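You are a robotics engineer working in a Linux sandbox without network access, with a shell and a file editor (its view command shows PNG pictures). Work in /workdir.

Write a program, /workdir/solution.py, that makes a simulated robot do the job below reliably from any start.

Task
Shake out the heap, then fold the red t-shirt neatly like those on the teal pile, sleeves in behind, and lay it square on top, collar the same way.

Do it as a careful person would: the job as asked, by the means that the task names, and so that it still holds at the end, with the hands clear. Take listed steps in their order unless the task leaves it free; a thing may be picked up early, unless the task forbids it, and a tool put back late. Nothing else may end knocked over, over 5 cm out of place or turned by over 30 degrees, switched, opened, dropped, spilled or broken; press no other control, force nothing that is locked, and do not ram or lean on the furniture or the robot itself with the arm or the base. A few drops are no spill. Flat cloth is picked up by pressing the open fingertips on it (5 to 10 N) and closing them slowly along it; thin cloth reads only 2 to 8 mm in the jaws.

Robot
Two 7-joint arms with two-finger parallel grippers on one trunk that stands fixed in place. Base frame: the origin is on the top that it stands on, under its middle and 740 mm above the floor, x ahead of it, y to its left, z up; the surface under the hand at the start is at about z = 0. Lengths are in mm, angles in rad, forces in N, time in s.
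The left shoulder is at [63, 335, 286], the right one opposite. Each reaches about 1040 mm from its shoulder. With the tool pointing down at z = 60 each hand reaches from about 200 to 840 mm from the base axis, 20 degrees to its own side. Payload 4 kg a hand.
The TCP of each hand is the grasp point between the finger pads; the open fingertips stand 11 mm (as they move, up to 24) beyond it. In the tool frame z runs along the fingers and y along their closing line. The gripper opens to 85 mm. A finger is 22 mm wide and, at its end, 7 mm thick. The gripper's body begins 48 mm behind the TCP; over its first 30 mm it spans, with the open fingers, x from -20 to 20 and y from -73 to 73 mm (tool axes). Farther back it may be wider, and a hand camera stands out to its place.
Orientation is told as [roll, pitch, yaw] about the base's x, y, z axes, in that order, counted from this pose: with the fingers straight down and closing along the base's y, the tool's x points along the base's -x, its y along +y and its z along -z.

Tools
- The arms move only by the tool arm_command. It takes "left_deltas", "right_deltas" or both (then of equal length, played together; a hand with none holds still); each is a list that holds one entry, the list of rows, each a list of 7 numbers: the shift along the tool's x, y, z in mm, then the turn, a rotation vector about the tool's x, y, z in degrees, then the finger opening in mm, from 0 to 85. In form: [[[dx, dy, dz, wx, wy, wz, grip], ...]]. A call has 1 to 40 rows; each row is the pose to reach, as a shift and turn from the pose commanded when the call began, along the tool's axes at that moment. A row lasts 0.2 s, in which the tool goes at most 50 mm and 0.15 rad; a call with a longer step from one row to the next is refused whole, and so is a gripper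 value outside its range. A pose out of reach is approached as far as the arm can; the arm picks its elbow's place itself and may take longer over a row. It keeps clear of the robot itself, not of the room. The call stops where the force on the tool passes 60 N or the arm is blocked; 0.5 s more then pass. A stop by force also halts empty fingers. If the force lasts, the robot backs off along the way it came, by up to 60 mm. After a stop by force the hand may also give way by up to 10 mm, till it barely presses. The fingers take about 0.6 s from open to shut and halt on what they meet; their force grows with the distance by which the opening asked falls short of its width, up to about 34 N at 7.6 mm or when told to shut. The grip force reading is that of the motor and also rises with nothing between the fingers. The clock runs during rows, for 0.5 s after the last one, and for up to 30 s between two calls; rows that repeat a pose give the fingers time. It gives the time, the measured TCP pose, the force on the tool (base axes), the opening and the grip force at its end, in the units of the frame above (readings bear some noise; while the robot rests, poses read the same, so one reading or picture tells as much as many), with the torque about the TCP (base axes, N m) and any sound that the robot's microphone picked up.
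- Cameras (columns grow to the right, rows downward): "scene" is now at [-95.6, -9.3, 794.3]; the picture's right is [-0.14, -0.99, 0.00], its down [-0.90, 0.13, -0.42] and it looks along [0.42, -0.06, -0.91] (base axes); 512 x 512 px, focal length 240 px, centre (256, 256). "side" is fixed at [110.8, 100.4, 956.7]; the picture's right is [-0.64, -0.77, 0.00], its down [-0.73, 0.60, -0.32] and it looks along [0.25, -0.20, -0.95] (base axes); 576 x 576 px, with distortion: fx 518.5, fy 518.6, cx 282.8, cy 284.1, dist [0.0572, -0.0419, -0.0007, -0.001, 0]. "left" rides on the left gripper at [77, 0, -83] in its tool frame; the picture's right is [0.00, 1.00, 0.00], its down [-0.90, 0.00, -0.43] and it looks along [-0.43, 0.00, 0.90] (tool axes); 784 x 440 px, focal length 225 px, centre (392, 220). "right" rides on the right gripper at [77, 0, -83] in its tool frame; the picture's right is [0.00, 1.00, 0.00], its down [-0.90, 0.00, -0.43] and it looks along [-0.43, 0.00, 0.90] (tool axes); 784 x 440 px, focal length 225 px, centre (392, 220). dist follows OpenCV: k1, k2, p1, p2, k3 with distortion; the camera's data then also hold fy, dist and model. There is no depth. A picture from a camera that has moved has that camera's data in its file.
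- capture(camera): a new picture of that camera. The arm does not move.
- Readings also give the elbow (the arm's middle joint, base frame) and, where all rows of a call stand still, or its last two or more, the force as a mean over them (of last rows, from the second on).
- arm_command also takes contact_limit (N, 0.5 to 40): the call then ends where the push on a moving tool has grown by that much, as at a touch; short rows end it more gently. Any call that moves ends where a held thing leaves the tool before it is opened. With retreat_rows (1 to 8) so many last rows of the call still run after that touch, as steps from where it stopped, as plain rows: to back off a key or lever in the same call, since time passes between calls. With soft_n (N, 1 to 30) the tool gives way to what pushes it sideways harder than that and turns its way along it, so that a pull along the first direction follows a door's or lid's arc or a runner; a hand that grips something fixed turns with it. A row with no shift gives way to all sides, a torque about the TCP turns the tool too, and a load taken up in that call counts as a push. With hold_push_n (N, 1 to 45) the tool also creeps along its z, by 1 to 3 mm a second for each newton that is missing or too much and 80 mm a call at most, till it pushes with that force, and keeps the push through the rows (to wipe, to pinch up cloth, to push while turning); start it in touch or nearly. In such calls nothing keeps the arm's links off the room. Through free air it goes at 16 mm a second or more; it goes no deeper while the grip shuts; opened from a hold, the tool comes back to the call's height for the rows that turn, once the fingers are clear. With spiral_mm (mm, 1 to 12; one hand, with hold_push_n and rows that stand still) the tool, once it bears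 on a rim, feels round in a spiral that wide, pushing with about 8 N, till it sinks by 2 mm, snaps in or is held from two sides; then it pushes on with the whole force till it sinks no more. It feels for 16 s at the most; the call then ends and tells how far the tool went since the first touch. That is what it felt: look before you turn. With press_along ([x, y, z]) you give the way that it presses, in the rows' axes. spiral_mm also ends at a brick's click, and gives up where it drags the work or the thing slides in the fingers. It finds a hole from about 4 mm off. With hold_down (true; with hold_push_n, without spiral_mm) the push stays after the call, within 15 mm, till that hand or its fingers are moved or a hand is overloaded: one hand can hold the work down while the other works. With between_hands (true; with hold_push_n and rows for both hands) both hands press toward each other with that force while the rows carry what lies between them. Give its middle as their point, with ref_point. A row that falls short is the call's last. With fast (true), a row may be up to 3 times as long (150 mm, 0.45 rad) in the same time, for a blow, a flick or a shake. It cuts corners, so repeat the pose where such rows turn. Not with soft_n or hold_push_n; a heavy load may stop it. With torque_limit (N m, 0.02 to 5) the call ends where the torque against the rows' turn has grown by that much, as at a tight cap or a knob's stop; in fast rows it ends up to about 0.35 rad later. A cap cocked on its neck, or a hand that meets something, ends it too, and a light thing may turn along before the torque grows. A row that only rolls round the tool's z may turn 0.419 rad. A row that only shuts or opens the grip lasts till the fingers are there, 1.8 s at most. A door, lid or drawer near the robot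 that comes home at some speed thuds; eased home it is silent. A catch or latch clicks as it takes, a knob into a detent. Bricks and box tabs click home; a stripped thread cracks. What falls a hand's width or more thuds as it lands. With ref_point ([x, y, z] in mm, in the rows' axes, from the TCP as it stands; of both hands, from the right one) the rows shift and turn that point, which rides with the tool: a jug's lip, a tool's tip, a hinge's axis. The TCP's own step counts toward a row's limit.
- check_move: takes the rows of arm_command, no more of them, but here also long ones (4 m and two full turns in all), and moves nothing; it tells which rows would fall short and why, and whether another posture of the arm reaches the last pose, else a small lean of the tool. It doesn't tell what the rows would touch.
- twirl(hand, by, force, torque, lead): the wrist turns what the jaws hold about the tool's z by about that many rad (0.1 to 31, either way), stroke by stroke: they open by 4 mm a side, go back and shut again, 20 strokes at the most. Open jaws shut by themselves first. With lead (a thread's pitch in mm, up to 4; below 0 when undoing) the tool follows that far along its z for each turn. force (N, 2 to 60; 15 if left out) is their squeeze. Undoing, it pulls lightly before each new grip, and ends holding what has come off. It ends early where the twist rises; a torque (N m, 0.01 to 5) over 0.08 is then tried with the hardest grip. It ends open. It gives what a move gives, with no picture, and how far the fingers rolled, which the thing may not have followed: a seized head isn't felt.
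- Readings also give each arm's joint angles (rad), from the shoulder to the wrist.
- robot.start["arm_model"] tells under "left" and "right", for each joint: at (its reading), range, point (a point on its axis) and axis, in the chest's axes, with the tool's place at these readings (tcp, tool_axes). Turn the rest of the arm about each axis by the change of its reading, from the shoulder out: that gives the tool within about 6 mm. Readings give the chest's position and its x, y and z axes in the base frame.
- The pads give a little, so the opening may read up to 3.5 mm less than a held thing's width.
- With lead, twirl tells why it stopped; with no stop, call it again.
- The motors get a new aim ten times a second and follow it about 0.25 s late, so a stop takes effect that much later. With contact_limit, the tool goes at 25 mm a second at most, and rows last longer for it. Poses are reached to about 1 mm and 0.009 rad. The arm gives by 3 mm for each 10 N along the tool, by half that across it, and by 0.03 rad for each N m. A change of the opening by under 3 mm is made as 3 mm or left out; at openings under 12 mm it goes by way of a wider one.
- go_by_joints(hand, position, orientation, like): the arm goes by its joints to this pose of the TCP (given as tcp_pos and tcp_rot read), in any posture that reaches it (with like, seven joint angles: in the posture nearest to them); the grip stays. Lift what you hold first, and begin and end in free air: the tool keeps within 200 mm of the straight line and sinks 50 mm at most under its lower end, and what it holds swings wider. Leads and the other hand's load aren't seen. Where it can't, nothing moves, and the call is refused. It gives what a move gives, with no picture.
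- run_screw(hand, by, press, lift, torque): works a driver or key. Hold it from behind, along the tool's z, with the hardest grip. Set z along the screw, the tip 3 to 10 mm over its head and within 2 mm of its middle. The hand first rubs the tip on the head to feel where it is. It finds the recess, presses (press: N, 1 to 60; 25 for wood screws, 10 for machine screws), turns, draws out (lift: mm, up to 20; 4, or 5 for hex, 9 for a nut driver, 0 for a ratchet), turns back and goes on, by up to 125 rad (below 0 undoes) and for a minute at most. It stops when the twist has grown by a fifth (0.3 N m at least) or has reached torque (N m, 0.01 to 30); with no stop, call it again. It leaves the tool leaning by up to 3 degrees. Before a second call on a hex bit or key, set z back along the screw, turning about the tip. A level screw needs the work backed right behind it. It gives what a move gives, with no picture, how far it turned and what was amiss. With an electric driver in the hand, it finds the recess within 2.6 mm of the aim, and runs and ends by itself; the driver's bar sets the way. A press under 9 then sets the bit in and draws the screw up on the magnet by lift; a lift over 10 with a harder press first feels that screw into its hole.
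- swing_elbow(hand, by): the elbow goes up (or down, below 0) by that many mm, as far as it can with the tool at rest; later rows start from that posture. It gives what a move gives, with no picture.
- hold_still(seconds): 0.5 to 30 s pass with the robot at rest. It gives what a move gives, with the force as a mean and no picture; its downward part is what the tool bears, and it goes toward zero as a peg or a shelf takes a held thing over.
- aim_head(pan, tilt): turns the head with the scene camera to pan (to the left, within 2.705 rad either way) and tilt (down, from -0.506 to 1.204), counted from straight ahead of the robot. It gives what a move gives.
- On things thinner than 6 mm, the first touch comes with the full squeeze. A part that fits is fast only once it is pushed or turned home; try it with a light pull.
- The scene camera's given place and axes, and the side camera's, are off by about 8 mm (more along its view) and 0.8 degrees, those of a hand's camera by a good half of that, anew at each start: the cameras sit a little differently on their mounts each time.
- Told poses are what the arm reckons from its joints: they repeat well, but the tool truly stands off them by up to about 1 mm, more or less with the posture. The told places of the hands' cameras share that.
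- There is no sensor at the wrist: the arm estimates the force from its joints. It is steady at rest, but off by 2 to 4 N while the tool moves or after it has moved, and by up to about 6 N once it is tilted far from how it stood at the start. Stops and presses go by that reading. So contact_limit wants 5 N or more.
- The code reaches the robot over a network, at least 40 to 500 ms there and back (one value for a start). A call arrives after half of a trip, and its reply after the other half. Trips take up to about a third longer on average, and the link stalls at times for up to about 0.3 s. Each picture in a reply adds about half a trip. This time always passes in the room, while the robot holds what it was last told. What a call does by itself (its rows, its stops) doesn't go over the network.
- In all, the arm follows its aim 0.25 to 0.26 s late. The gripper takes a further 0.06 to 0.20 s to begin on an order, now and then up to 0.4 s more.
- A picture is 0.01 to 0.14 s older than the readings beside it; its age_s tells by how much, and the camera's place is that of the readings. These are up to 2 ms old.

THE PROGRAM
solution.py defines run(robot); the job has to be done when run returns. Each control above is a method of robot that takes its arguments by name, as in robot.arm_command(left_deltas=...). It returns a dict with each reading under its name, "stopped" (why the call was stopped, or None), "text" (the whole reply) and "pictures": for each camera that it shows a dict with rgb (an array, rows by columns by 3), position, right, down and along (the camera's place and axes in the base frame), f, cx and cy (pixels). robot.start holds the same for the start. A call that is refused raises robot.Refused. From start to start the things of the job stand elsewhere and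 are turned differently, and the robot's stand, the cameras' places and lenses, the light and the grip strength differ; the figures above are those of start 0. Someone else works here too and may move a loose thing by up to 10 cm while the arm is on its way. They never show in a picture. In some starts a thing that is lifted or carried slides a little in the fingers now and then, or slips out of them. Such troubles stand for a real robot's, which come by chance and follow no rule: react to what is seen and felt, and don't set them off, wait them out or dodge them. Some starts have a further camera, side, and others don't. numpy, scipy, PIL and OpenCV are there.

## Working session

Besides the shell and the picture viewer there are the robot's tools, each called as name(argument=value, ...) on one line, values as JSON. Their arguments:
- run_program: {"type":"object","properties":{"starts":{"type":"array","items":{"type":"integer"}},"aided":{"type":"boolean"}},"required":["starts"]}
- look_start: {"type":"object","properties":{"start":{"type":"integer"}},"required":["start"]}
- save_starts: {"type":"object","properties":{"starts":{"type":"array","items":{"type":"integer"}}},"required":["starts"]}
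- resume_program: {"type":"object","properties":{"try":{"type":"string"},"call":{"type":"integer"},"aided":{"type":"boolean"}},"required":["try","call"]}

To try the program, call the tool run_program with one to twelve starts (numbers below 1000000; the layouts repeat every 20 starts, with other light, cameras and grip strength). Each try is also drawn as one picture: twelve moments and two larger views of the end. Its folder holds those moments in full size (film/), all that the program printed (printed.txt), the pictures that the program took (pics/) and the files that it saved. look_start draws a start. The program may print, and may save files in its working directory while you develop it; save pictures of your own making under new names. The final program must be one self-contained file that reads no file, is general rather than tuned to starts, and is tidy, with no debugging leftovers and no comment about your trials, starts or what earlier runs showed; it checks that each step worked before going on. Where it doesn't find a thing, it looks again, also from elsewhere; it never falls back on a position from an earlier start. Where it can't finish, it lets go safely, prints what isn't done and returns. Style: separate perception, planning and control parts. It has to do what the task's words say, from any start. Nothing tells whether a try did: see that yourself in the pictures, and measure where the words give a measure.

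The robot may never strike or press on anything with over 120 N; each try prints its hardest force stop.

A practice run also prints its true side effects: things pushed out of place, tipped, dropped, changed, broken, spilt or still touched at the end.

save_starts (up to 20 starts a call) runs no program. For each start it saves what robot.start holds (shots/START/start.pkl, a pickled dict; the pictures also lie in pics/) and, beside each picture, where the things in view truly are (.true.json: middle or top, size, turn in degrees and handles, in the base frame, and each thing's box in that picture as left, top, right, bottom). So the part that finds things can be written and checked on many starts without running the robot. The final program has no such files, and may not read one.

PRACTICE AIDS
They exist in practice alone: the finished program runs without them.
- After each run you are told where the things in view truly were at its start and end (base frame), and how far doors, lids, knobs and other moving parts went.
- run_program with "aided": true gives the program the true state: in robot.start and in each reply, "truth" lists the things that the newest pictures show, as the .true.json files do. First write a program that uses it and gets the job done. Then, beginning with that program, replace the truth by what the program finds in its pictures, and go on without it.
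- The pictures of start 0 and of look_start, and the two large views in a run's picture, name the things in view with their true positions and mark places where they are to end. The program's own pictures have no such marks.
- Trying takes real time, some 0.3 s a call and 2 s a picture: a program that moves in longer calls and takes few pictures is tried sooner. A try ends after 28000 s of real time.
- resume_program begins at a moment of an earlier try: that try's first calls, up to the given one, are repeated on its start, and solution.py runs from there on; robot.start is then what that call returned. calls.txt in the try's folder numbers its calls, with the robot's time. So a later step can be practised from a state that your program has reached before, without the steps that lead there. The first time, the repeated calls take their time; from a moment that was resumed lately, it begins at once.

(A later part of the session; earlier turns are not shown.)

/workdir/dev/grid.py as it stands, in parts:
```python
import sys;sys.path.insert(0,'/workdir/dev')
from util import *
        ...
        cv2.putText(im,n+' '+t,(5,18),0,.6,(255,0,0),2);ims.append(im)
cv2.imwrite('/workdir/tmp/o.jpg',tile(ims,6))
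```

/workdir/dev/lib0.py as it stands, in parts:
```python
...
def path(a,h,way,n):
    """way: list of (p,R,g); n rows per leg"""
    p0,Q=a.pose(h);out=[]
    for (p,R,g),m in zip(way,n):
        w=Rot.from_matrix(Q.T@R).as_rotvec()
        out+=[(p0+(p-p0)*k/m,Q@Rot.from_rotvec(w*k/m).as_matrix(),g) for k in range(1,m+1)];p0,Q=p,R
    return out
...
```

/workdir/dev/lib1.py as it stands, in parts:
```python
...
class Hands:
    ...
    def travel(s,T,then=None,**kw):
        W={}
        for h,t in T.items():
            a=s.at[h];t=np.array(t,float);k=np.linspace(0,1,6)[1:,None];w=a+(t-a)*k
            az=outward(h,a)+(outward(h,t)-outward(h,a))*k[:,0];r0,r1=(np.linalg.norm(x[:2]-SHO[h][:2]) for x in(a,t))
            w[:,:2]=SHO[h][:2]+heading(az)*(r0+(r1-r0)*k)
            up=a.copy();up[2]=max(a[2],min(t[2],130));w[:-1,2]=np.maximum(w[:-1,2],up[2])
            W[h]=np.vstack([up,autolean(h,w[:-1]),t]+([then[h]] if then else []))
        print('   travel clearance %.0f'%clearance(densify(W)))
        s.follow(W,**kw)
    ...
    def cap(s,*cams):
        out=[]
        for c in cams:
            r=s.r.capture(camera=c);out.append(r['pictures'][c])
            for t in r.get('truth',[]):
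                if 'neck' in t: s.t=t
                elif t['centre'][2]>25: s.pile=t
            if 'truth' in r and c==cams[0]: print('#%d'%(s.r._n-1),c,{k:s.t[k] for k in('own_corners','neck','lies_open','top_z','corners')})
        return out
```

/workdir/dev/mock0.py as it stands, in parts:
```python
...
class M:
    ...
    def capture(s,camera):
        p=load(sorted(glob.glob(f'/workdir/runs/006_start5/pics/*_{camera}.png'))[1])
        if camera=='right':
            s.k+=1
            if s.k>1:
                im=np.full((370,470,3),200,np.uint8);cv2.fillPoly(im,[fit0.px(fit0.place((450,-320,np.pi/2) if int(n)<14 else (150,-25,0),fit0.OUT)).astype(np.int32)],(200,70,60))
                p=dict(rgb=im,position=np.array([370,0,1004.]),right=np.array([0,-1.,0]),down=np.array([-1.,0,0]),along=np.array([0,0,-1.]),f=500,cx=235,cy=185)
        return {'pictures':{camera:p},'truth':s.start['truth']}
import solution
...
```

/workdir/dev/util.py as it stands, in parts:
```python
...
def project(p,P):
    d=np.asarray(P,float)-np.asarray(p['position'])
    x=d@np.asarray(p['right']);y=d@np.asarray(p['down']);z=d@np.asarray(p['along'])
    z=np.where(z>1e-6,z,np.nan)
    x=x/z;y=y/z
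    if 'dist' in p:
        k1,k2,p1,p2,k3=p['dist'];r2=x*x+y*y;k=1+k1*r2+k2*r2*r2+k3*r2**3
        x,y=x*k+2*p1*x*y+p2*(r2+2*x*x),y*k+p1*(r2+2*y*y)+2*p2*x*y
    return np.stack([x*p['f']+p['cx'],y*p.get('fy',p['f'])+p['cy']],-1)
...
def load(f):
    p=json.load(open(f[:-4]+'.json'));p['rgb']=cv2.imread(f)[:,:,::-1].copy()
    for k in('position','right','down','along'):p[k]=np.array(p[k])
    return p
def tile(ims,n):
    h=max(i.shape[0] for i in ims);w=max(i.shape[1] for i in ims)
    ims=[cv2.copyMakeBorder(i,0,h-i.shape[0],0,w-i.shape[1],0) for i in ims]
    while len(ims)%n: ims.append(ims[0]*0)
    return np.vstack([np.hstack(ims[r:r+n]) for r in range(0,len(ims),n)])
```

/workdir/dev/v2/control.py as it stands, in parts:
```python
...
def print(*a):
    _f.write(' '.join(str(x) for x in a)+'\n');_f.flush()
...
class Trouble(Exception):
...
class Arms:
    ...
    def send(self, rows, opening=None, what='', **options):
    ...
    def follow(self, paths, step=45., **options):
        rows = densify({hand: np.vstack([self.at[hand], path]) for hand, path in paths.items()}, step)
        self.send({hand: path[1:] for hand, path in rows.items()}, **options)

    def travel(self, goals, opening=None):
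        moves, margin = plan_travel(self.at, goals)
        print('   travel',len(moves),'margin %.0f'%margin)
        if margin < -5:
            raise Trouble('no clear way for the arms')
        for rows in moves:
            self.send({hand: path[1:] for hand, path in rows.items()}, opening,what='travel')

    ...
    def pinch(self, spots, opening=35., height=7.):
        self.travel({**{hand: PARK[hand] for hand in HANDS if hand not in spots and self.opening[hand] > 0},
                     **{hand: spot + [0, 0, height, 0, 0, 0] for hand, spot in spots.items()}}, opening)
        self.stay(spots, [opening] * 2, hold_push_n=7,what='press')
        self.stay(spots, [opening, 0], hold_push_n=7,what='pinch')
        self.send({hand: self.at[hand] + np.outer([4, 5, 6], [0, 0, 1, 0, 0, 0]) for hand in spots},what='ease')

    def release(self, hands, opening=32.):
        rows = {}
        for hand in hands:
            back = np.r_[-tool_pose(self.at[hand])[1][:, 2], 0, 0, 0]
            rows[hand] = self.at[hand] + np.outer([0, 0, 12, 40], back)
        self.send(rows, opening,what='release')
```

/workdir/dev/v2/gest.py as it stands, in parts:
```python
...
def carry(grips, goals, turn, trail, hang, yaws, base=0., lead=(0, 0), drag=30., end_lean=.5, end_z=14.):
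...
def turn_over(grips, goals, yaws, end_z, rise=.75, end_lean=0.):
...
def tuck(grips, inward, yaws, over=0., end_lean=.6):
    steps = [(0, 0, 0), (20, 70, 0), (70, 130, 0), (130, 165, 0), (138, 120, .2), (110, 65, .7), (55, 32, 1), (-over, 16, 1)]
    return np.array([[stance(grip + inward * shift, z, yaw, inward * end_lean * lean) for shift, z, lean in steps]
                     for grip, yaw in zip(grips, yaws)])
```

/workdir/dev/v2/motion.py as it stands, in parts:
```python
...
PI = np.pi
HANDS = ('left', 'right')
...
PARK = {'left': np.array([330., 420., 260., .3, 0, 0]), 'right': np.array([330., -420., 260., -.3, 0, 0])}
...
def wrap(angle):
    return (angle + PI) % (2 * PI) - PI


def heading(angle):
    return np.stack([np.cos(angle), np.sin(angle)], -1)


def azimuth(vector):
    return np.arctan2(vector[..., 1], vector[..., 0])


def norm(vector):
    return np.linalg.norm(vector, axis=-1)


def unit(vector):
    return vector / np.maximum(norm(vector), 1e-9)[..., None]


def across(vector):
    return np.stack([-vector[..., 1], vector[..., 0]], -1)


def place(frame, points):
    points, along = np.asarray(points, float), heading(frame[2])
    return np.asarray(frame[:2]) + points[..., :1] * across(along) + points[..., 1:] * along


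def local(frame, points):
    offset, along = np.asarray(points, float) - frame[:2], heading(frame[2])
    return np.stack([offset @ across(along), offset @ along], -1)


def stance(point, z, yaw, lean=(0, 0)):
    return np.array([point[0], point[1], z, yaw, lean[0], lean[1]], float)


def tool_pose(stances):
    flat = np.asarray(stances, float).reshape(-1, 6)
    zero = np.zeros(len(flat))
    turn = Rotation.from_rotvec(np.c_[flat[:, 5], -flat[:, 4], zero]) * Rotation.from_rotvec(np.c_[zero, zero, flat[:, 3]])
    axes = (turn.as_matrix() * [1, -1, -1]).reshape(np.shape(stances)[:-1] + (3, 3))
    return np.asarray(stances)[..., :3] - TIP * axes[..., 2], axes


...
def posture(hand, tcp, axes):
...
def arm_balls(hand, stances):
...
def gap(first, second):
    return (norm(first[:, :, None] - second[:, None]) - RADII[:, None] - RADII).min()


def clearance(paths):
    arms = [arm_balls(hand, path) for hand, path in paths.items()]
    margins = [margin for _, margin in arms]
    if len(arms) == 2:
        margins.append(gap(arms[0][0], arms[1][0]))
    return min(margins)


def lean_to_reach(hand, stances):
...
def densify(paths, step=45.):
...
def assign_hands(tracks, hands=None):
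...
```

```bash
cd /workdir/dev/v2; cat > see.py <<'E'
from motion import *
from scipy.ndimage import gaussian_filter1d, map_coordinates

CELL, FAR, LEFT = 2., 900., 760.
GRID = np.stack(np.meshgrid(np.arange(FAR, -60, -CELL), np.arange(LEFT, -LEFT, -CELL), indexing='ij'), -1)
COLLAR = np.array([(-90, 26), (-63, 14), (-53, 0), (-30, 10), (0, 14), (30, 10), (53, 0), (63, 14), (90, 26)], float)


def project(picture, points):
    offset = points - np.asarray(picture['position'])
    depth = offset @ np.asarray(picture['along'])
    scale = picture['f'] / np.maximum(depth, 1e-3)
    return np.stack([offset @ np.asarray(picture['right']) * scale + picture['cx'],
                     offset @ np.asarray(picture['down']) * scale + picture['cy']], -1)


def sample(image, points):
    points = np.asarray(points, float)
    return map_coordinates(image, [(FAR - points[..., 0]) / CELL, (LEFT - points[..., 1]) / CELL], order=1, mode='nearest')


def disc(radius):
    size = 2 * int(round(radius / CELL)) + 1
    return cv2.getStructuringElement(cv2.MORPH_ELLIPSE, (size, size))


def largest(mask):
    contours = cv2.findContours(mask.astype(np.uint8), cv2.RETR_EXTERNAL, cv2.CHAIN_APPROX_NONE)[0]
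    filled = np.zeros(mask.shape, np.uint8)
    if not contours:
        return filled, np.zeros((0, 2))
    contour = max(contours, key=cv2.contourArea)
    cv2.drawContours(filled, [contour], 0, 1, -1)
    return filled, GRID[contour[:, 0, 1], contour[:, 0, 0]]


def even_steps(line, step):
    covered = np.r_[0, np.cumsum(norm(np.diff(line, axis=0)))]
    marks = np.arange(0, covered[-1], step)
    return np.stack([np.interp(marks, covered, column) for column in line.T], 1)


class View:
    def __init__(self, picture, height):
        pixels = project(picture, np.dstack([GRID, np.full(GRID.shape[:2], height)])).astype(np.float32) - .5
        rows, columns = picture['rgb'].shape[:2]
        self.seen = (pixels > 1).all(-1) & (pixels < [columns - 2, rows - 2]).all(-1)
        self.raw = cv2.remap(picture['rgb'], np.clip(pixels, -9, 9999), None, cv2.INTER_CUBIC)
        rgb = cv2.GaussianBlur(self.raw.astype(np.float32), (0, 0), .7) + 4
        near = rgb[self.seen & (norm(GRID - [350, 0]) < 330)]
        near = near[near.max(1) < 1.45 * near.min(1)]
        self.table_colour = np.median(near[near.sum(1) >= np.median(near.sum(1))], 0)
        self.rgb = rgb / self.table_colour
        red, green, blue = self.rgb.transpose(2, 0, 1)
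        self.yellow = self.seen & (green > 1.6 * blue) & (red > 1.7 * blue) & (green > .6)
        self.red = self.seen & (red > 1.55 * green) & (red > 1.5 * blue) & (green < 1.3 * blue)
        self.teal = self.seen & (green > 1.35 * red) & (blue > 1.35 * red)


class Shape:
    def __init__(self, mask):
        mask = cv2.morphologyEx(mask.astype(np.uint8), cv2.MORPH_CLOSE, disc(2))
        self.mask, contour = largest(cv2.morphologyEx(mask, cv2.MORPH_OPEN, disc(2)))
        self.points = GRID[self.mask > 0]
        self.area = len(self.points) * CELL ** 2
        contour = gaussian_filter1d(contour, 1., axis=0, mode='wrap')
        if (across(contour) * np.roll(contour, -1, 0)).sum() < 0:
            contour = contour[::-1]
        self.outline = even_steps(np.vstack([contour, contour[:1]]), CELL)
        self.depth = CELL * (cv2.distanceTransform(self.mask, cv2.DIST_L2, 5) - cv2.distanceTransform(1 - self.mask, cv2.DIST_L2, 5))


def collar_candidates(shape):
    """Stretches of the outline ranked by their likeness to a neckline: (misfit, frame, span)."""
    outline = shape.outline[:, 0] + 1j * shape.outline[:, 1]
    count, found = len(outline), []
    for span in np.arange(88., 128., 4.):
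        model = COLLAR.copy()
        model[:, 0] = np.where(np.abs(model[:, 0]) <= 53, model[:, 0] * span / 106, model[:, 0] + np.sign(model[:, 0]) * (span / 2 - 53))
        model = gaussian_filter1d(even_steps(model, CELL), 1.2, axis=0, mode='nearest')
        model = even_steps(model, CELL)
        model = model[:, 1] + 1j * model[:, 0]
        model = model[::-1]
        weight = np.where(np.abs(np.abs(model.imag) - span / 2) < 16, 2., 1.)
        weight /= weight.sum()
        stretch = outline[(np.arange(count)[:, None] + np.arange(len(model))) % count]
        middle, centre = stretch @ weight, model @ weight
        turn = (stretch - middle[:, None]) @ (weight * np.conj(model - centre))
        turn /= np.abs(turn)
        misfit = np.sqrt(np.abs(stretch - middle[:, None] - turn[:, None] * (model - centre)) ** 2 @ weight) + abs(span - 106) * .02
        origin = middle - turn * centre
        found += [(misfit[i], np.array([origin[i].real, origin[i].imag, np.angle(turn[i])]), span) for i in np.argsort(misfit)[:25]]
    ranked = []
    for candidate in sorted(found, key=lambda item: item[0]):
        if all(norm(candidate[1][:2] - other[1][:2]) > 35 for other in ranked):
            ranked.append(candidate)
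    return ranked
E
cat > /workdir/tmp/a.py <<'E'
import sys;sys.path[:0]=['/workdir/dev/v2','/workdir/dev']
from see import *
from util import load,glob,tile
import re,time
ims=[]
px=lambda P:np.stack([(LEFT-P[...,1])/CELL,(FAR-P[...,0])/CELL],-1).round().astype(np.int32)
for d in sorted(glob.glob('/workdir/runs/00[68]_start*')):
    for f in sorted(glob.glob(d+'/pics/*_right.png'))[1:]:
        p=load(f)
        if p['position'][2]<380: continue
        t0=time.time();v=View(p,4);s=Shape(v.red|v.yellow);c=collar_candidates(s)
        im=v.raw[:,:,::-1].copy()
        cv2.polylines(im,[px(place(c[0][1],COLLAR))],0,(255,0,0),1);cv2.circle(im,tuple(px(place(c[0][1],(0,40))).tolist()),3,(255,0,0),-1)
        im=im[90:390,240:560].copy();cv2.putText(im,'%s %.1f %.1f'%(d.split('/')[-1].replace('_start','.'),c[0][0],c[1][0] if len(c)>1 else 9),(3,15),0,.6,(0,0,0),2);ims.append(im)
print(len(ims),time.time()-t0)
cv2.imwrite('/workdir/tmp/o.jpg',cv2.resize(tile(ims[:64],8),None,fx=.75,fy=.75,interpolation=cv2.INTER_AREA))
E
python3 /workdir/tmp/a.py
```

```text
62 0.10809445381164551
```

View /workdir/tmp/o.jpg

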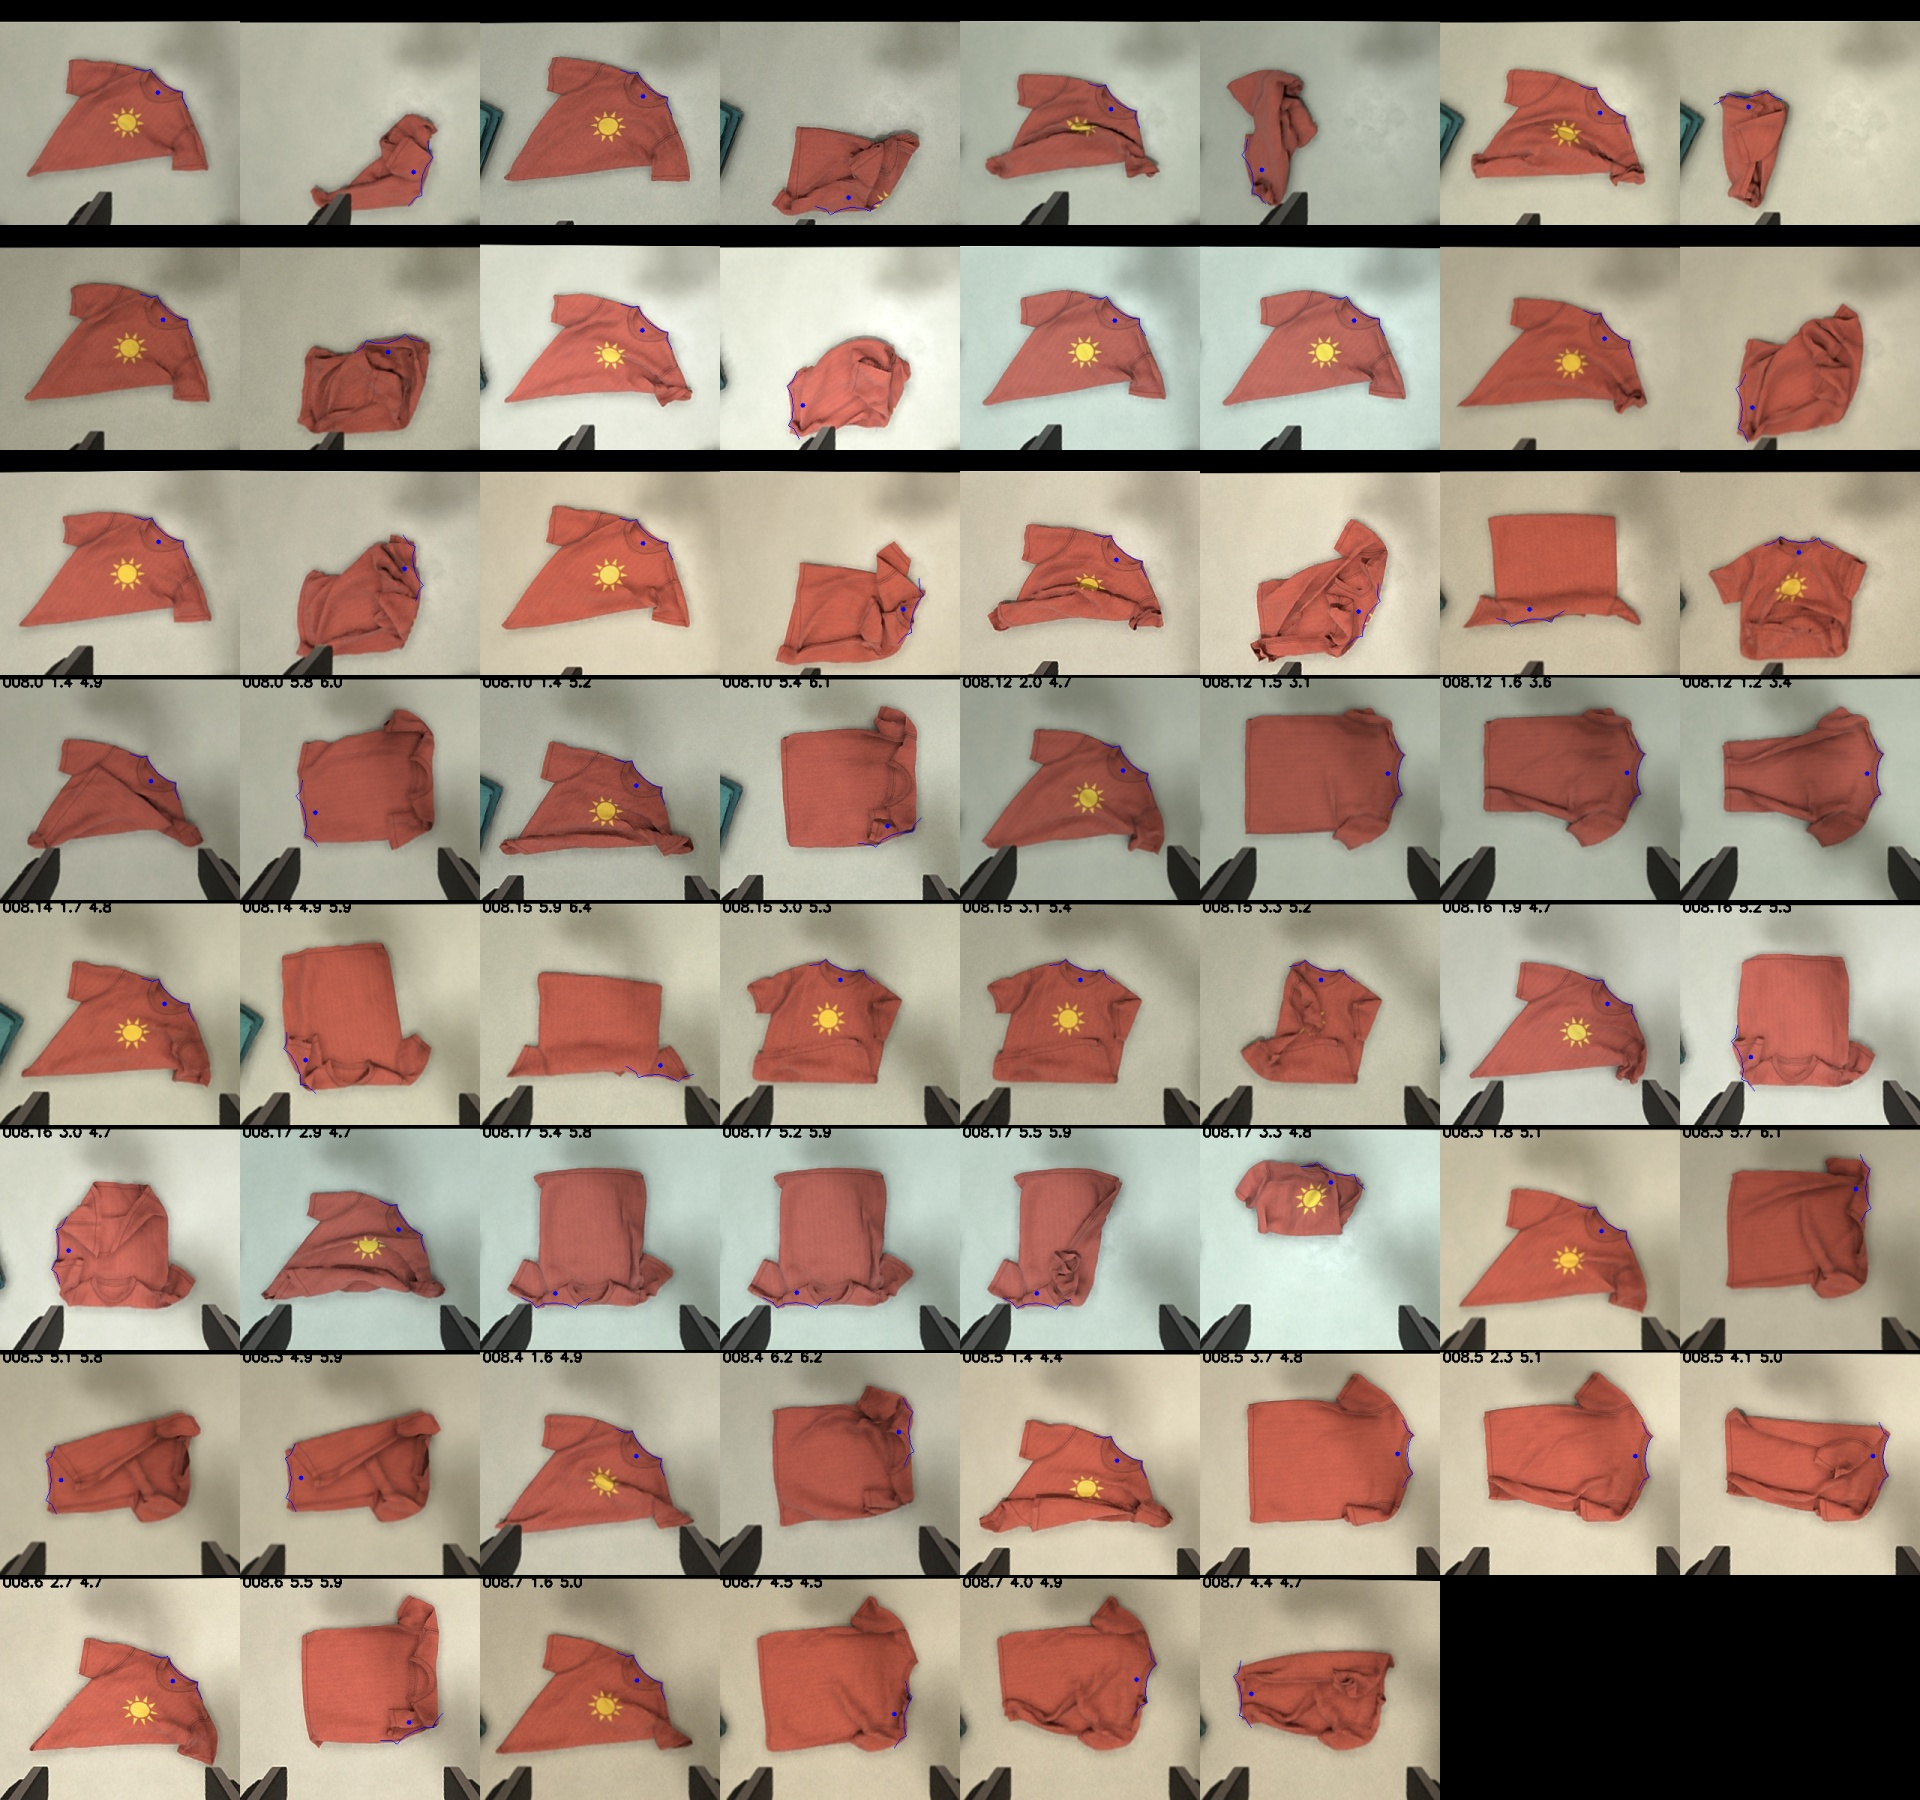

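```bash
cd /workdir; cat > dev/v2/exp.py <<'E'
from control import *
from control import print
from see import *
from gest import *
import os,traceback
v=lambda *a:np.array(a,float)
def start_no(): return int(os.getcwd().split('start')[-1].split('_')[0])
def px(P): return np.stack([(LEFT-P[...,1])/CELL,(FAR-P[...,0])/CELL],-1)
class Body:
    def __init__(s,shape,frame):
        frame=np.array(frame,float)
        for _ in range(3):
            q=local(frame,shape.points);L=np.percentile(q[np.abs(q[:,0])<50,1],99.5)
            band=q[(q[:,1]>L-90)&(q[:,1]<L-25),0]
        s.frame=frame;s.shape=shape
    def hem(s,a):
        q=local(s.frame,s.shape.points);return q[np.abs(q[:,0]-a)<10,1].max()
    def top(s,a):
        q=local(s.frame,s.shape.points);return q[np.abs(q[:,0]-a)<4,1].min()
    def side(s,sg,d0,d1):
        o=local(s.frame,s.shape.points);return sg*np.median([(sg*o[np.abs(o[:,1]-d)<3,0]).max() for d in np.linspace(d0,d1,7)])
    def align(s,offset=0):
        for _ in range(3):
            L=s.hem(0);m=(s.side(1,L-80,L-25)+s.side(-1,L-80,L-25))/2-offset
            s.frame[2]+=np.arctan2(m,L-50)
        return s
class X:
    def __init__(s,robot):
        s.r=robot;s.a=Arms(robot);s.n=0;s.truth(robot.start)
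    def truth(s,r):
        for t in r.get('truth',[]):
            if 'neck' in t: s.t=t
            elif t['centre'][2]>25: s.pile=t
    def cap(s,cam):
        r=s.r.capture(camera=cam);s.truth(r);print('#%d'%(s.r._n-1),cam,{k:s.t[k] for k in('own_corners','neck','lies_open','top_z','corners')});return r['pictures'][cam]
    def look(s,tag,c=(440,-50),z=380,h=4,hand='right'):
        o='left' if hand=='right' else 'right'
        s.a.travel({o:PARK[o],hand:lean_to_reach(hand,stance(v(*c)+[20,0],z,0,(.1,0))[None])[0]},85)
        pic=s.cap(hand);V=View(pic,h);S=Shape(V.red|V.yellow)
        g=np.stack(np.meshgrid(np.arange(c[0]+300,c[0]-300,-1.),np.arange(c[1]+300,c[1]-300,-1.),[h],indexing='ij'),-1)[:,:,0]
        s.im=cv2.remap(pic['rgb'],(project(pic,g)-.5).astype(np.float32),None,cv2.INTER_CUBIC)[:,:,::-1].copy();s.c=v(*c)
        s.n+=1;s.name='s%d.png'%s.n;cv2.putText(s.im,'%s z%d o%.2f'%(tag,s.t['top_z'],s.t['lies_open']),(5,590),0,.9,(0,0,0),2);cv2.imwrite(s.name,s.im)
        s.V=V;s.S=S;return S
    def mark(s,P):
        for p in np.atleast_2d(P): cv2.circle(s.im,(int(s.c[1]+300-p[1]),int(s.c[0]+300-p[0])),6,(255,0,0),-1)
        cv2.imwrite(s.name,s.im)
    def collar(s,expect=None):
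        c=collar_candidates(s.S)
        c=[k for k in c if norm(place(k[1],(0,27))-s.t['neck'][:2])<35 and (expect is None or abs(wrap(k[1][2]-expect[2]))<.4)]
        print('collar',c[:1],expect)
        if c and c[0][0]<5: return c[0][1]
        if expect is None: raise Trouble('no collar')
        return np.array(expect)
    def do(s,tracks,what,opening=35,height=7,hands=None,step=45,shake=None,release=True,wide=32):
        W,c=assign_hands(tracks,hands);print('GESTURE',what,list(W),'clearance %.0f'%c)
        if c<-8: raise Trouble('tight')
        if s.n: s.mark([w[0,:2] for w in W.values()])
        s.a.pinch({h:w[0] for h,w in W.items()},opening,height)
        if shake:
            s.a.follow({h:w[1:shake+1] for h,w in W.items()},step,what=what)
            d=np.r_[unit(tracks[0][-2,:2]-tracks[0][-1,:2]),0,0,0,0]
            s.a.send({h:w[shake]+np.outer([-60,10,-60,10,-60,0,0],d) for h,w in W.items()},fast=True,what='shake')
        s.a.follow({h:w[(shake or 0)+1:] for h,w in W.items()},step,what=what)
        if release: s.a.release(list(W),wide)
        return W
    def open_up(s):
        a=s.a;t=s.t
        s.r.aim_head(pan=0,tilt=0.95)
        a.go_by_joints('left',PARK['left']);a.go_by_joints('right',v(300,-50,300,0,0,0))
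        s.cap('right')
        c=np.array(t['centre'][:2]);p=np.array(t['own_corners'][2][:2]);u=unit(c-p);p=p+u*18;y=azimuth(u)
        s.do([[stance(p,0,y),stance(p+[60,0],200,y),stance((420,190),510,y),stance((420,150),450,y),stance((420,-40),190,y),stance((420,-270),30,y)]],'draw',hands=['right'],release=False)
        V=View(s.cap('scene'),5);B=Shape(V.red|V.yellow).points
        d=norm(B-v(420,-270));p=B[d>d.max()-6].mean(0)
        u=unit(B[norm(B-p)<40].mean(0)-p);p=p+u*16;L=norm(p-v(420,-270))/2;yl=wrap(azimuth(u)*2)/2
        a.pinch({'left':stance(p,0,yl)});yr=a.at['right'][3]
        a.follow({h:lean_to_reach(h,np.array([(x,g*L-30,z,y,0,0) for x,z in((420,330),(560,320),(560,250),(420,80),(290,12))])) for h,g,y in(('left',1,yl),('right',-1,yr))},what='diag')
        a.release(HANDS);s.look('diag',(440,-30))
E
cat > solution.py <<'E'
import sys; sys.path.insert(0,'/workdir/dev/v2')
from exp import *
from exp import print
def run(robot):
    try: main(robot)
    except Exception: print(traceback.format_exc())
VAR=dict(zip([0,3,4,5,6,7,10,12,14,16,17,18],[
 'full tuck M2','full tuck M1','tuck tuck M2','tuck tuck M1','flip over H F1','flip over H F2','flip over H C2','flip over H C1',
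 'hem over over H F1','hem over over H C2','down over over U C2','flip over Z']))
def main(robot):
    x=X(robot);n=start_no();steps=VAR[n].split();print(steps)
    x.open_up();f=x.collar()
    up=x.V.yellow[x.S.mask>0].sum()>20 or True
    th=-PI/2;goal=np.r_[v(440,-50)-heading(th)*220,th]
    down=steps[0]=='down';A=130 if down or n%2 else 100
    b=Body(x.S,f);G=np.array([(g*A,b.top(g*A)+14) for g in(1,-1)]);P=place(f,G);w=norm(P[0]-P[1])/2+2;d=G[:,1].mean()
    k=-1 if down else 1
    x.do(carry(P,place(goal,[(k*w,d),(-k*w,d)]),wrap(th+(PI if down else 0)-f[2]),heading(th),440-d,[f[2]-.35,f[2]+.35],lead=heading(f[2])*.6,drag=10),'spread',shake=4)
    x.look('spread');b=Body(x.S,x.collar(goal)).align();f=b.frame;done=0
    for st in steps:
        f=b.frame;th=f[2];dv=heading(th);av=across(dv);sg=-1 if av[0]>0 else 1
        if done: sg=-done
        if st=='down': continue
        if st=='hem':
            L=b.hem(0);G=[(b.side(g,L-70,L-20)-g*25,0) for g in(1,-1)];G=[(a,b.hem(a)-14) for a,_ in G];P=place(f,G);w=norm(P[0]-P[1])/2+2
            g2=np.r_[v(440,-30)-heading(PI/2)*220,PI/2]
            x.do(carry(P,place(g2,[(-w,425),(w,425)]),wrap(-PI/2-th),-heading(PI/2),425,[th]*2,lead=-dv*.8,drag=10),'hem')
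            x.look('hem');b=Body(x.S,x.collar(g2)).align();continue
        if st in('full','flip','tuck'):
            if st=='flip': sg=-sg
            L=b.hem(0)
            ah=b.side(sg,L-80,L-25)-sg*76 if not done else b.side(-sg,L-80,L-25)+sg*178
            P=place(f,[(sg*88,b.top(sg*88)+22),(ah,b.hem(ah)-20)]);Q=P+np.outer([-1,1],dv)*2
            if st=='tuck': T=tuck(P,-sg*av,[th+PI/2]*2,over=0 if done else 30);f=np.r_[f[:2]+sg*av*(0 if done else 30),th]
            elif st=='full': T=carry(P,Q,0,-sg*av,335,[th+PI/2]*2,lead=-sg*av*.8,end_lean=.6)
            else: T=carry(P,Q-sg*av*176,0,sg*av,335,[th+PI/2]*2,lead=-sg*av*.1,end_lean=.6);sg=-sg
            x.do(T,st)
        elif st=='over':
            L=b.hem(0);e=b.side(sg,L-70,L-20);F=sg*90 if not done else b.side(-sg,L-80,L-25)+sg*180
            q=local(f,x.S.outline);q=q[(q[:,1]>60)&(q[:,1]<215)];tip=q[(q@v(sg,-.15)).argmax()]
            qq=local(f,x.S.points);near=qq[norm(qq-tip)<55].mean(0);sl=tip+unit(near-tip)*30
            G=np.array([sl,(e-sg*19,b.hem(e-sg*25)-20)]);R=G.copy();R[:,0]=2*v(sg*90,F)-G[:,0]+sg*6
            x.do(turn_over(place(f,G),place(f,R),[th]*2,[16,8]),st,step=35)
        elif st in 'HU':
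            L=b.hem(0);m=[(b.side(1,d,d+40)+b.side(-1,d,d+40))/2 for d in(60,L-70)]
            if st=='H': G=v((68,50),(-68,50));R=v((m[1]+68,L-42),(m[1]-68,L-42))
            else: G=v((m[1]+68,L-22),(m[1]-68,L-22));R=v((68,40),(-68,40))
            x.do(turn_over(place(f,G),place(f,R),[th+(0 if n%2 else PI/2)]*2 if 0 else [th]*2,[26,26],rise=.8),st,opening=42,height=10,wide=36)
            x.look(st,place(f,(0,330 if st=='H' else 110)),z=260,h=15)
            cd=th if st=='H' else th+PI;face=st=='H'
            continue
        else:
            pc=v(*x.pile['centre'][:2]);pa=np.radians(x.pile['yaw']+90);pu=heading(pa);g=np.r_[pc+pu*114,pa+PI]
            offs=[68,-68] if st[-1]!='1' else [0]
            if st[0]=='M':
                m=(b.side(1,200,260)+b.side(-1,200,260))/2
                T=lambda offs:carry(place(f,[(m+o,228) for o in offs]),place(g,[(o,214) for o in offs]),wrap(g[2]-th),pu,215,[th]*len(offs),base=42,drag=10,end_z=22)
            elif st=='Z':
                def T(offs):
                    dth=wrap(pa-th);tr=[]
                    for o in offs:
                        p=place(f,(o,50));at=lambda s,z:stance(pc+pu*s+o*across(pu),z+42,th+dth)
                        tr.append([stance(p,0,th),stance(place(f,(o,120)),150,th),stance(place((*place(f,(0,330)),th+dth/2),(o,0)),450,th+dth/2),at(135,420),at(105,380),at(-20,265),at(-125,175),at(-60,150),at(20,80),at(60,24)])
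                    return np.array(tr)
            else:
                q=local((0,0,cd+PI),x.S.points);a0=np.median(q[:,0]);h=np.r_[place((0,0,cd+PI),(a0,q[:,1].min())),cd+PI];pb=Body(x.S,h)
                if st[0]=='F':
                    T=lambda offs:carry(place(h,[(o,pb.hem(o)-22) for o in offs]),place(g,[(o,204) for o in offs]),wrap(g[2]-h[2]),pu,205,[h[2]]*len(offs),base=42,drag=10,lead=heading(cd),end_z=24)
                else:
                    k=1 if face else -1
                    T=lambda offs:carry(place(h,[(o,50) for o in offs]),place(g,[(k*o,50) for o in offs]),wrap(g[2]-h[2]+(0 if face else PI)),-pu,185,[h[2]]*len(offs),base=42,drag=10,lead=-heading(cd),end_z=22,end_lean=.3)
            if len(offs)==2 and assign_hands(T(offs))[1]<-5: offs=[0];print('ONE HAND')
            x.do(T(offs),st,opening=50,height=14,wide=42)
            x.look(st,pc,z=280,h=55,hand='left');return
        done=sg;x.look(st);b=Body(x.S,x.collar(f))
E
cat > dev/v2/mock.py <<'E'
import sys,os,pickle,glob,json,numpy as np
sys.path[:0]=['/workdir/dev','/workdir']
n=sys.argv[1];os.makedirs(f'/workdir/tmp/m_start{n}',exist_ok=True);os.chdir(f'/workdir/tmp/m_start{n}')
from util import *
from scipy.spatial.transform import Rotation as Rot
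R0=np.diag([-1.,1,-1])
def ori(r=0,p=0,y=0): return Rot.from_euler('xyz',[r,p,y]).as_matrix()@R0
def rpy(R): return [float(a) for a in Rot.from_matrix(R@R0).as_euler('xyz')]
class M:
    Refused=Exception
    def __init__(s):
        s.start=pickle.load(open(f'/workdir/shots/{int(n)%20}/start.pkl','rb'));s.st=dict(s.start);s._n=1;s.st['text']='';s.st['stopped']=None
        s.start['truth']=json.load(open('/workdir/shots/4/pics/000_scene.true.json'))['things'];s.k=0
    def aim_head(s,**k): return s.st
    def go_by_joints(s,hand,position,orientation,like):
        s.st[hand+'_tcp_pos']=position;s.st[hand+'_tcp_rot']=orientation;return s.st
    def arm_command(s,**k):
        for h in('left','right'):
            if h+'_deltas' in k:
                r=np.array(k[h+'_deltas'][0]);d=np.diff(np.vstack([np.zeros(7),r]),axis=0);Rr=Rot.from_rotvec(np.radians(np.vstack([np.zeros(3),r[:,3:6]])))
                f=3 if k.get('fast') else 1
                assert np.linalg.norm(d[:,:3],axis=1).max()<=50*f and (Rr[:-1].inv()*Rr[1:]).magnitude().max()<=.15*f,(d,)
                Q=ori(*s.st[h+'_tcp_rot']);s.st[h+'_tcp_pos']=(s.st[h+'_tcp_pos']+Q@r[-1,:3]).tolist();s.st[h+'_tcp_rot']=rpy(Q@Rr[-1].as_matrix())
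        return s.st
    def capture(s,camera):
        import fit0
        t=[t for t in s.start['truth'] if 'neck' in t][0]
        p=load(sorted(glob.glob(f'/workdir/runs/008_start5/pics/*_{camera}.png'))[1 if camera!='left' else 0]);t['neck']=[451,-151,0]
        if camera!='scene':
            s.k+=1
            if s.k>2:
                im=np.full((370,470,3),200,np.uint8);cv2.fillPoly(im,[fit0.px(fit0.place((440,170,-np.pi/2),fit0.OUT)).astype(np.int32)],(200,70,60));t['neck']=[440,145,0]
                p=dict(rgb=im,position=np.array([370,0,1004.]),right=np.array([0,-1.,0]),down=np.array([-1.,0,0]),along=np.array([0,0,-1.]),f=500,cx=235,cy=185)
        return {'pictures':{camera:p},'truth':s.start['truth']}
import solution
solution.run(M())
E
for n in 0 3 4 5 6 7 10 12 14 16 17 18; do python3 dev/v2/mock.py $n; echo "== $n" $(grep -o "GEST.*\|margin -.*\|ONE HAND\|.*Error.*\|.*Trouble.*" tmp/m_start$n/log.txt | sed 's/GESTURE//;s/clearance//;s/left/l/;s/right/r/' | cut -c1-100); done
```

```text
== 0 draw ['r'] 30 spread ['r', 'l'] 4 full ['l', 'r'] 35 tuck ['l', 'r'] 43 M2 ['l', 'r'] 31
== 3 draw ['r'] 30 spread ['r', 'l'] -16 if c<-8: raise Trouble('tight') control.Trouble: tight
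== 4 draw ['r'] 30 spread ['r', 'l'] 4 tuck ['l', 'r'] 19 tuck ['l', 'r'] 43 M2 ['l', 'r'] 31
== 5 draw ['r'] 30 spread ['r', 'l'] -16 if c<-8: raise Trouble('tight') control.Trouble: tight
== 6 draw ['r'] 30 spread ['r', 'l'] 4 flip ['l', 'r'] 38 over ['l', 'r'] 43 H ['r', 'l'] 26 F1 ['l'] 63
== 7 draw ['r'] 30 spread ['r', 'l'] -16 if c<-8: raise Trouble('tight') control.Trouble: tight
== 10 draw ['r'] 30 spread ['r', 'l'] 4 flip ['l', 'r'] 38 over ['l', 'r'] 43 H ['r', 'l'] 26 C2 ['l', 'r'] 27
== 12 draw ['r'] 30 spread ['r', 'l'] 4 flip ['l', 'r'] 38 over ['l', 'r'] 43 H ['r', 'l'] 26 C1 ['l'] 41
== 14 draw ['r'] 30 spread ['r', 'l'] 4 hem ['l', 'r'] 18 over ['r', 'l'] 45 over ['r', 'l'] 63 H ['l', 'r'] 31 F1 ['l'] 37
== 16 draw ['r'] 30 spread ['r', 'l'] 4 hem ['l', 'r'] 18 over ['r', 'l'] 45 over ['r', 'l'] 63 H ['l', 'r'] 31 C2 ['l', 'r'] 27
== 17 draw ['r'] 30 spread ['r', 'l'] 44 over ['l', 'r'] 33 over ['l', 'r'] 43 U ['r', 'l'] 23 C2 ['r', 'l'] 27
== 18 draw ['r'] 30 spread ['r', 'l'] 4 flip ['l', 'r'] 38 over ['l', 'r'] 43 Z ['r', 'l'] 26
```

```bash
cd /workdir; python3 - <<'E'
s=open('solution.py').read()
s=s.replace("""    th=-PI/2;goal=np.r_[v(440,-50)-heading(th)*220,th]
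    down=steps[0]=='down';""","""    th=-PI/2 if steps[0]=='down' else PI/2;goal=np.r_[v(445,-25 if th>0 else -50)-heading(th)*220,th]
    down=steps[0]=='down';""")
s=s.replace("g2=np.r_[v(440,-30)-heading(PI/2)*220,PI/2]","g2=np.r_[v(440,-40)-heading(-PI/2)*220,-PI/2]").replace("wrap(-PI/2-th),-heading(PI/2)","wrap(PI/2-th),heading(PI/2)")
open('solution.py','w').write(s)
s=open('dev/v2/mock.py').read()
s=s.replace("(440,170,-np.pi/2)","(440,-245,np.pi/2)").replace("[440,145,0]","[440,-220,0]")
open('dev/v2/mock.py','w').write(s)
E
for n in 0 3 4 5 6 7 10 12 14 16 17 18; do python3 dev/v2/mock.py $n; echo "== $n" $(grep -o "GEST.*\|margin -.*\|ONE HAND\|.*Error.*\|.*Trouble.*" tmp/m_start$n/log.txt | sed 's/GESTURE//;s/clearance//;s/left/l/;s/right/r/' | cut -c1-100); done
```

```text
== 0 draw ['r'] 30 spread ['r', 'l'] 6 full ['r', 'l'] 30 tuck ['r', 'l'] 63 M2 ['l', 'r'] 31
== 3 draw ['r'] 30 spread ['r', 'l'] 1 full ['r', 'l'] 30 tuck ['r', 'l'] 63 M1 ['l'] 63
== 4 draw ['r'] 30 spread ['r', 'l'] 6 tuck ['r', 'l'] 27 tuck ['r', 'l'] 63 M2 ['l', 'r'] 31
== 5 draw ['r'] 30 spread ['r', 'l'] 1 tuck ['r', 'l'] 27 tuck ['r', 'l'] 63 M1 ['l'] 63
== 6 draw ['r'] 30 spread ['r', 'l'] 6 flip ['r', 'l'] 30 over ['r', 'l'] 63 H ['l', 'r'] 31 F1 ['l'] 63
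== 7 draw ['r'] 30 spread ['r', 'l'] 1 flip ['r', 'l'] 30 over ['r', 'l'] 63 H ['l', 'r'] 31 F2 ['l', 'r'] 25
== 10 draw ['r'] 30 spread ['r', 'l'] 6 flip ['r', 'l'] 30 over ['r', 'l'] 63 H ['l', 'r'] 31 C2 ['l', 'r'] 27
== 12 draw ['r'] 30 spread ['r', 'l'] 6 flip ['r', 'l'] 30 over ['r', 'l'] 63 H ['l', 'r'] 31 C1 ['l'] 53
== 14 draw ['r'] 30 spread ['r', 'l'] 6 hem ['r', 'l'] 21 over ['l', 'r'] 38 over ['l', 'r'] 55 H ['r', 'l'] 31 F1 ['l'] 63
== 16 draw ['r'] 30 spread ['r', 'l'] 6 hem ['r', 'l'] 21 over ['l', 'r'] 38 over ['l', 'r'] 55 H ['r', 'l'] 31 C2 ['l', 'r'] 27
== 17 draw ['r'] 30 spread ['r', 'l'] 45 over ['l', 'r'] 33 over ['l', 'r'] 46 U ['r', 'l'] 27 C2 ['r', 'l'] 27
== 18 draw ['r'] 30 spread ['r', 'l'] 6 flip ['r', 'l'] 30 over ['r', 'l'] 63 Z ['r', 'l'] 25
```

```bash
cd /workdir; cat > tmp/a.py <<'E'
import sys;sys.path.insert(0,'/workdir/dev/v2')
from gest import *
np.set_printoptions(suppress=True,precision=2,linewidth=150)
f=np.array([459.7,-160,2.444]);th=PI/2;goal=np.r_[np.array((445,-25))-heading(th)*220,th]
P=place(f,[(130,55),(-130,55)])
W,c=assign_hands(carry(P,place(goal,[(132,55),(-132,55)]),wrap(th-f[2]),heading(th),385,[f[2]-.35,f[2]+.35],lead=heading(f[2])*.6,drag=10));print(c)
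D=densify(W,90)
for h,w in D.items():
    print(h,np.c_[w,posture(h,*tool_pose(w))[2],[arm_balls(h,x[None])[1] for x in w]])
print([round(gap(arm_balls('left',a[None])[0],arm_balls('right',b[None])[0])) for a,b in zip(D['left'],D['right'])])
E
python3 tmp/a.py
```

```text
1.1151219563905954
right [[ 334.04 -224.3     0.      2.09    0.      0.     56.41   56.41]
 [ 320.76 -213.17   77.      2.09    0.      0.     70.77   70.77]
 [ 307.48 -202.04  154.      2.09    0.      0.    103.15  103.15]
 [ 282.66 -180.88  218.17    2.05    0.      0.    136.97  136.97]
 [ 257.83 -159.71  282.33    2.01    0.      0.    180.5   155.54]
 [ 233.   -138.55  346.5     1.96    0.      0.    133.45  130.25]
 [ 243.25  -81.58  366.      1.83    0.      0.    120.75  120.75]
 [ 253.49  -24.61  385.5     1.7     0.      0.    103.01  103.01]
 [ 263.74   32.36  405.      1.57    0.      0.     78.86   78.86]
 [ 288.37  118.68  405.      1.4     0.06    0.14   91.27   91.27]
 [ 313.    205.    405.      1.22    0.13    0.27   69.89   69.89]
 [ 313.    174.62  360.35    1.22    0.06    0.14   74.93   74.93]
 [ 313.    144.25  315.7     1.22    0.      0.     80.59   80.59]
 [ 313.     98.33  263.47    1.22    0.      0.07  159.21  125.23]
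 [ 313.     52.42  211.23    1.22    0.      0.13  235.96  145.45]
 [ 313.      6.5   159.      1.22    0.      0.2   180.78  169.94]
 [ 313.    -35.9   118.37    1.22   -0.03    0.28  123.94  123.94]
 [ 313.    -78.3    77.73    1.22   -0.05    0.36   78.15   78.15]
 [ 313.   -120.7    37.1     1.22   -0.08    0.44   49.42   49.42]
 [ 313.   -190.     14.      1.22   -0.09    0.45   40.34   40.34]]
left [[ 501.06  -25.04    0.     -0.35    0.      0.    162.11  162.11]
 [ 487.78  -13.91   77.     -0.35    0.      0.    167.47  167.47]
 [ 474.5    -2.78  154.     -0.35    0.      0.    161.81  161.81]
 [ 458.02   10.68  218.17   -0.39    0.      0.    154.97  154.97]
 [ 441.54   24.14  282.33   -0.43    0.      0.    140.41  140.41]
 [ 425.06   37.6   346.5    -0.48    0.      0.    113.25  113.25]
 [ 453.47   65.79  366.     -0.61    0.      0.     95.49   95.49]
 [ 481.88   93.97  385.5    -0.74    0.      0.     75.66   75.66]
 [ 510.29  122.16  405.     -0.87    0.      0.     52.77   52.77]
 [ 543.65  163.58  405.     -1.05    0.05   -0.01   60.62   60.62]
 [ 577.    205.    405.     -1.22    0.1    -0.02   58.89   58.89]
 [ 577.    174.62  360.35   -1.22    0.05   -0.01   67.92   67.92]
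 [ 577.    144.25  315.7    -1.22    0.      0.     72.44   72.44]
 [ 577.     98.33  263.47   -1.22    0.      0.07   76.59   76.59]
 [ 577.     52.42  211.23   -1.22    0.      0.13   70.02   70.02]
 [ 577.      6.5   159.     -1.22    0.      0.2    52.77   52.77]
 [ 577.    -35.9   118.37   -1.22    0.1     0.21   60.22   60.22]
 [ 577.    -78.3    77.73   -1.22    0.2     0.22   60.61   60.61]
 [ 577.   -120.7    37.1    -1.22    0.3     0.24   53.18   53.18]
 [ 577.   -190.     14.     -1.22    0.35    0.14   33.14   33.14]]
[134, 134, 134, 134, 134, 135, 131, 117, 73, 39, 10, 23, 1, 29, 57, 75, 82, 78, 65, 60]
```

```bash
cd /workdir; sed -i "s/th=-PI\/2 if steps\[0\]=='down' else PI\/2;goal=np.r_\[v(445,-25 if th>0 else -50)/th=-PI\/2 if steps[0]=='down' else 1.8;goal=np.r_[v(440,-45 if th>0 else -50)/" solution.py; for n in 0 3 ; do python3 dev/v2/mock.py $n; echo "== $n" $(grep -o "GEST.*\|margin -.*\|ONE HAND\|.*Error.*\|.*Trouble.*" tmp/m_start$n/log.txt | sed 's/GESTURE//;s/clearance//;s/left/l/;s/right/r/' | cut -c1-100); done
```

```text
== 0 draw ['r'] 30 spread ['r', 'l'] 26 full ['r', 'l'] 30 tuck ['r', 'l'] 63 M2 ['l', 'r'] 31
== 3 draw ['r'] 30 spread ['r', 'l'] 33 full ['r', 'l'] 30 tuck ['r', 'l'] 63 M1 ['l'] 63
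```

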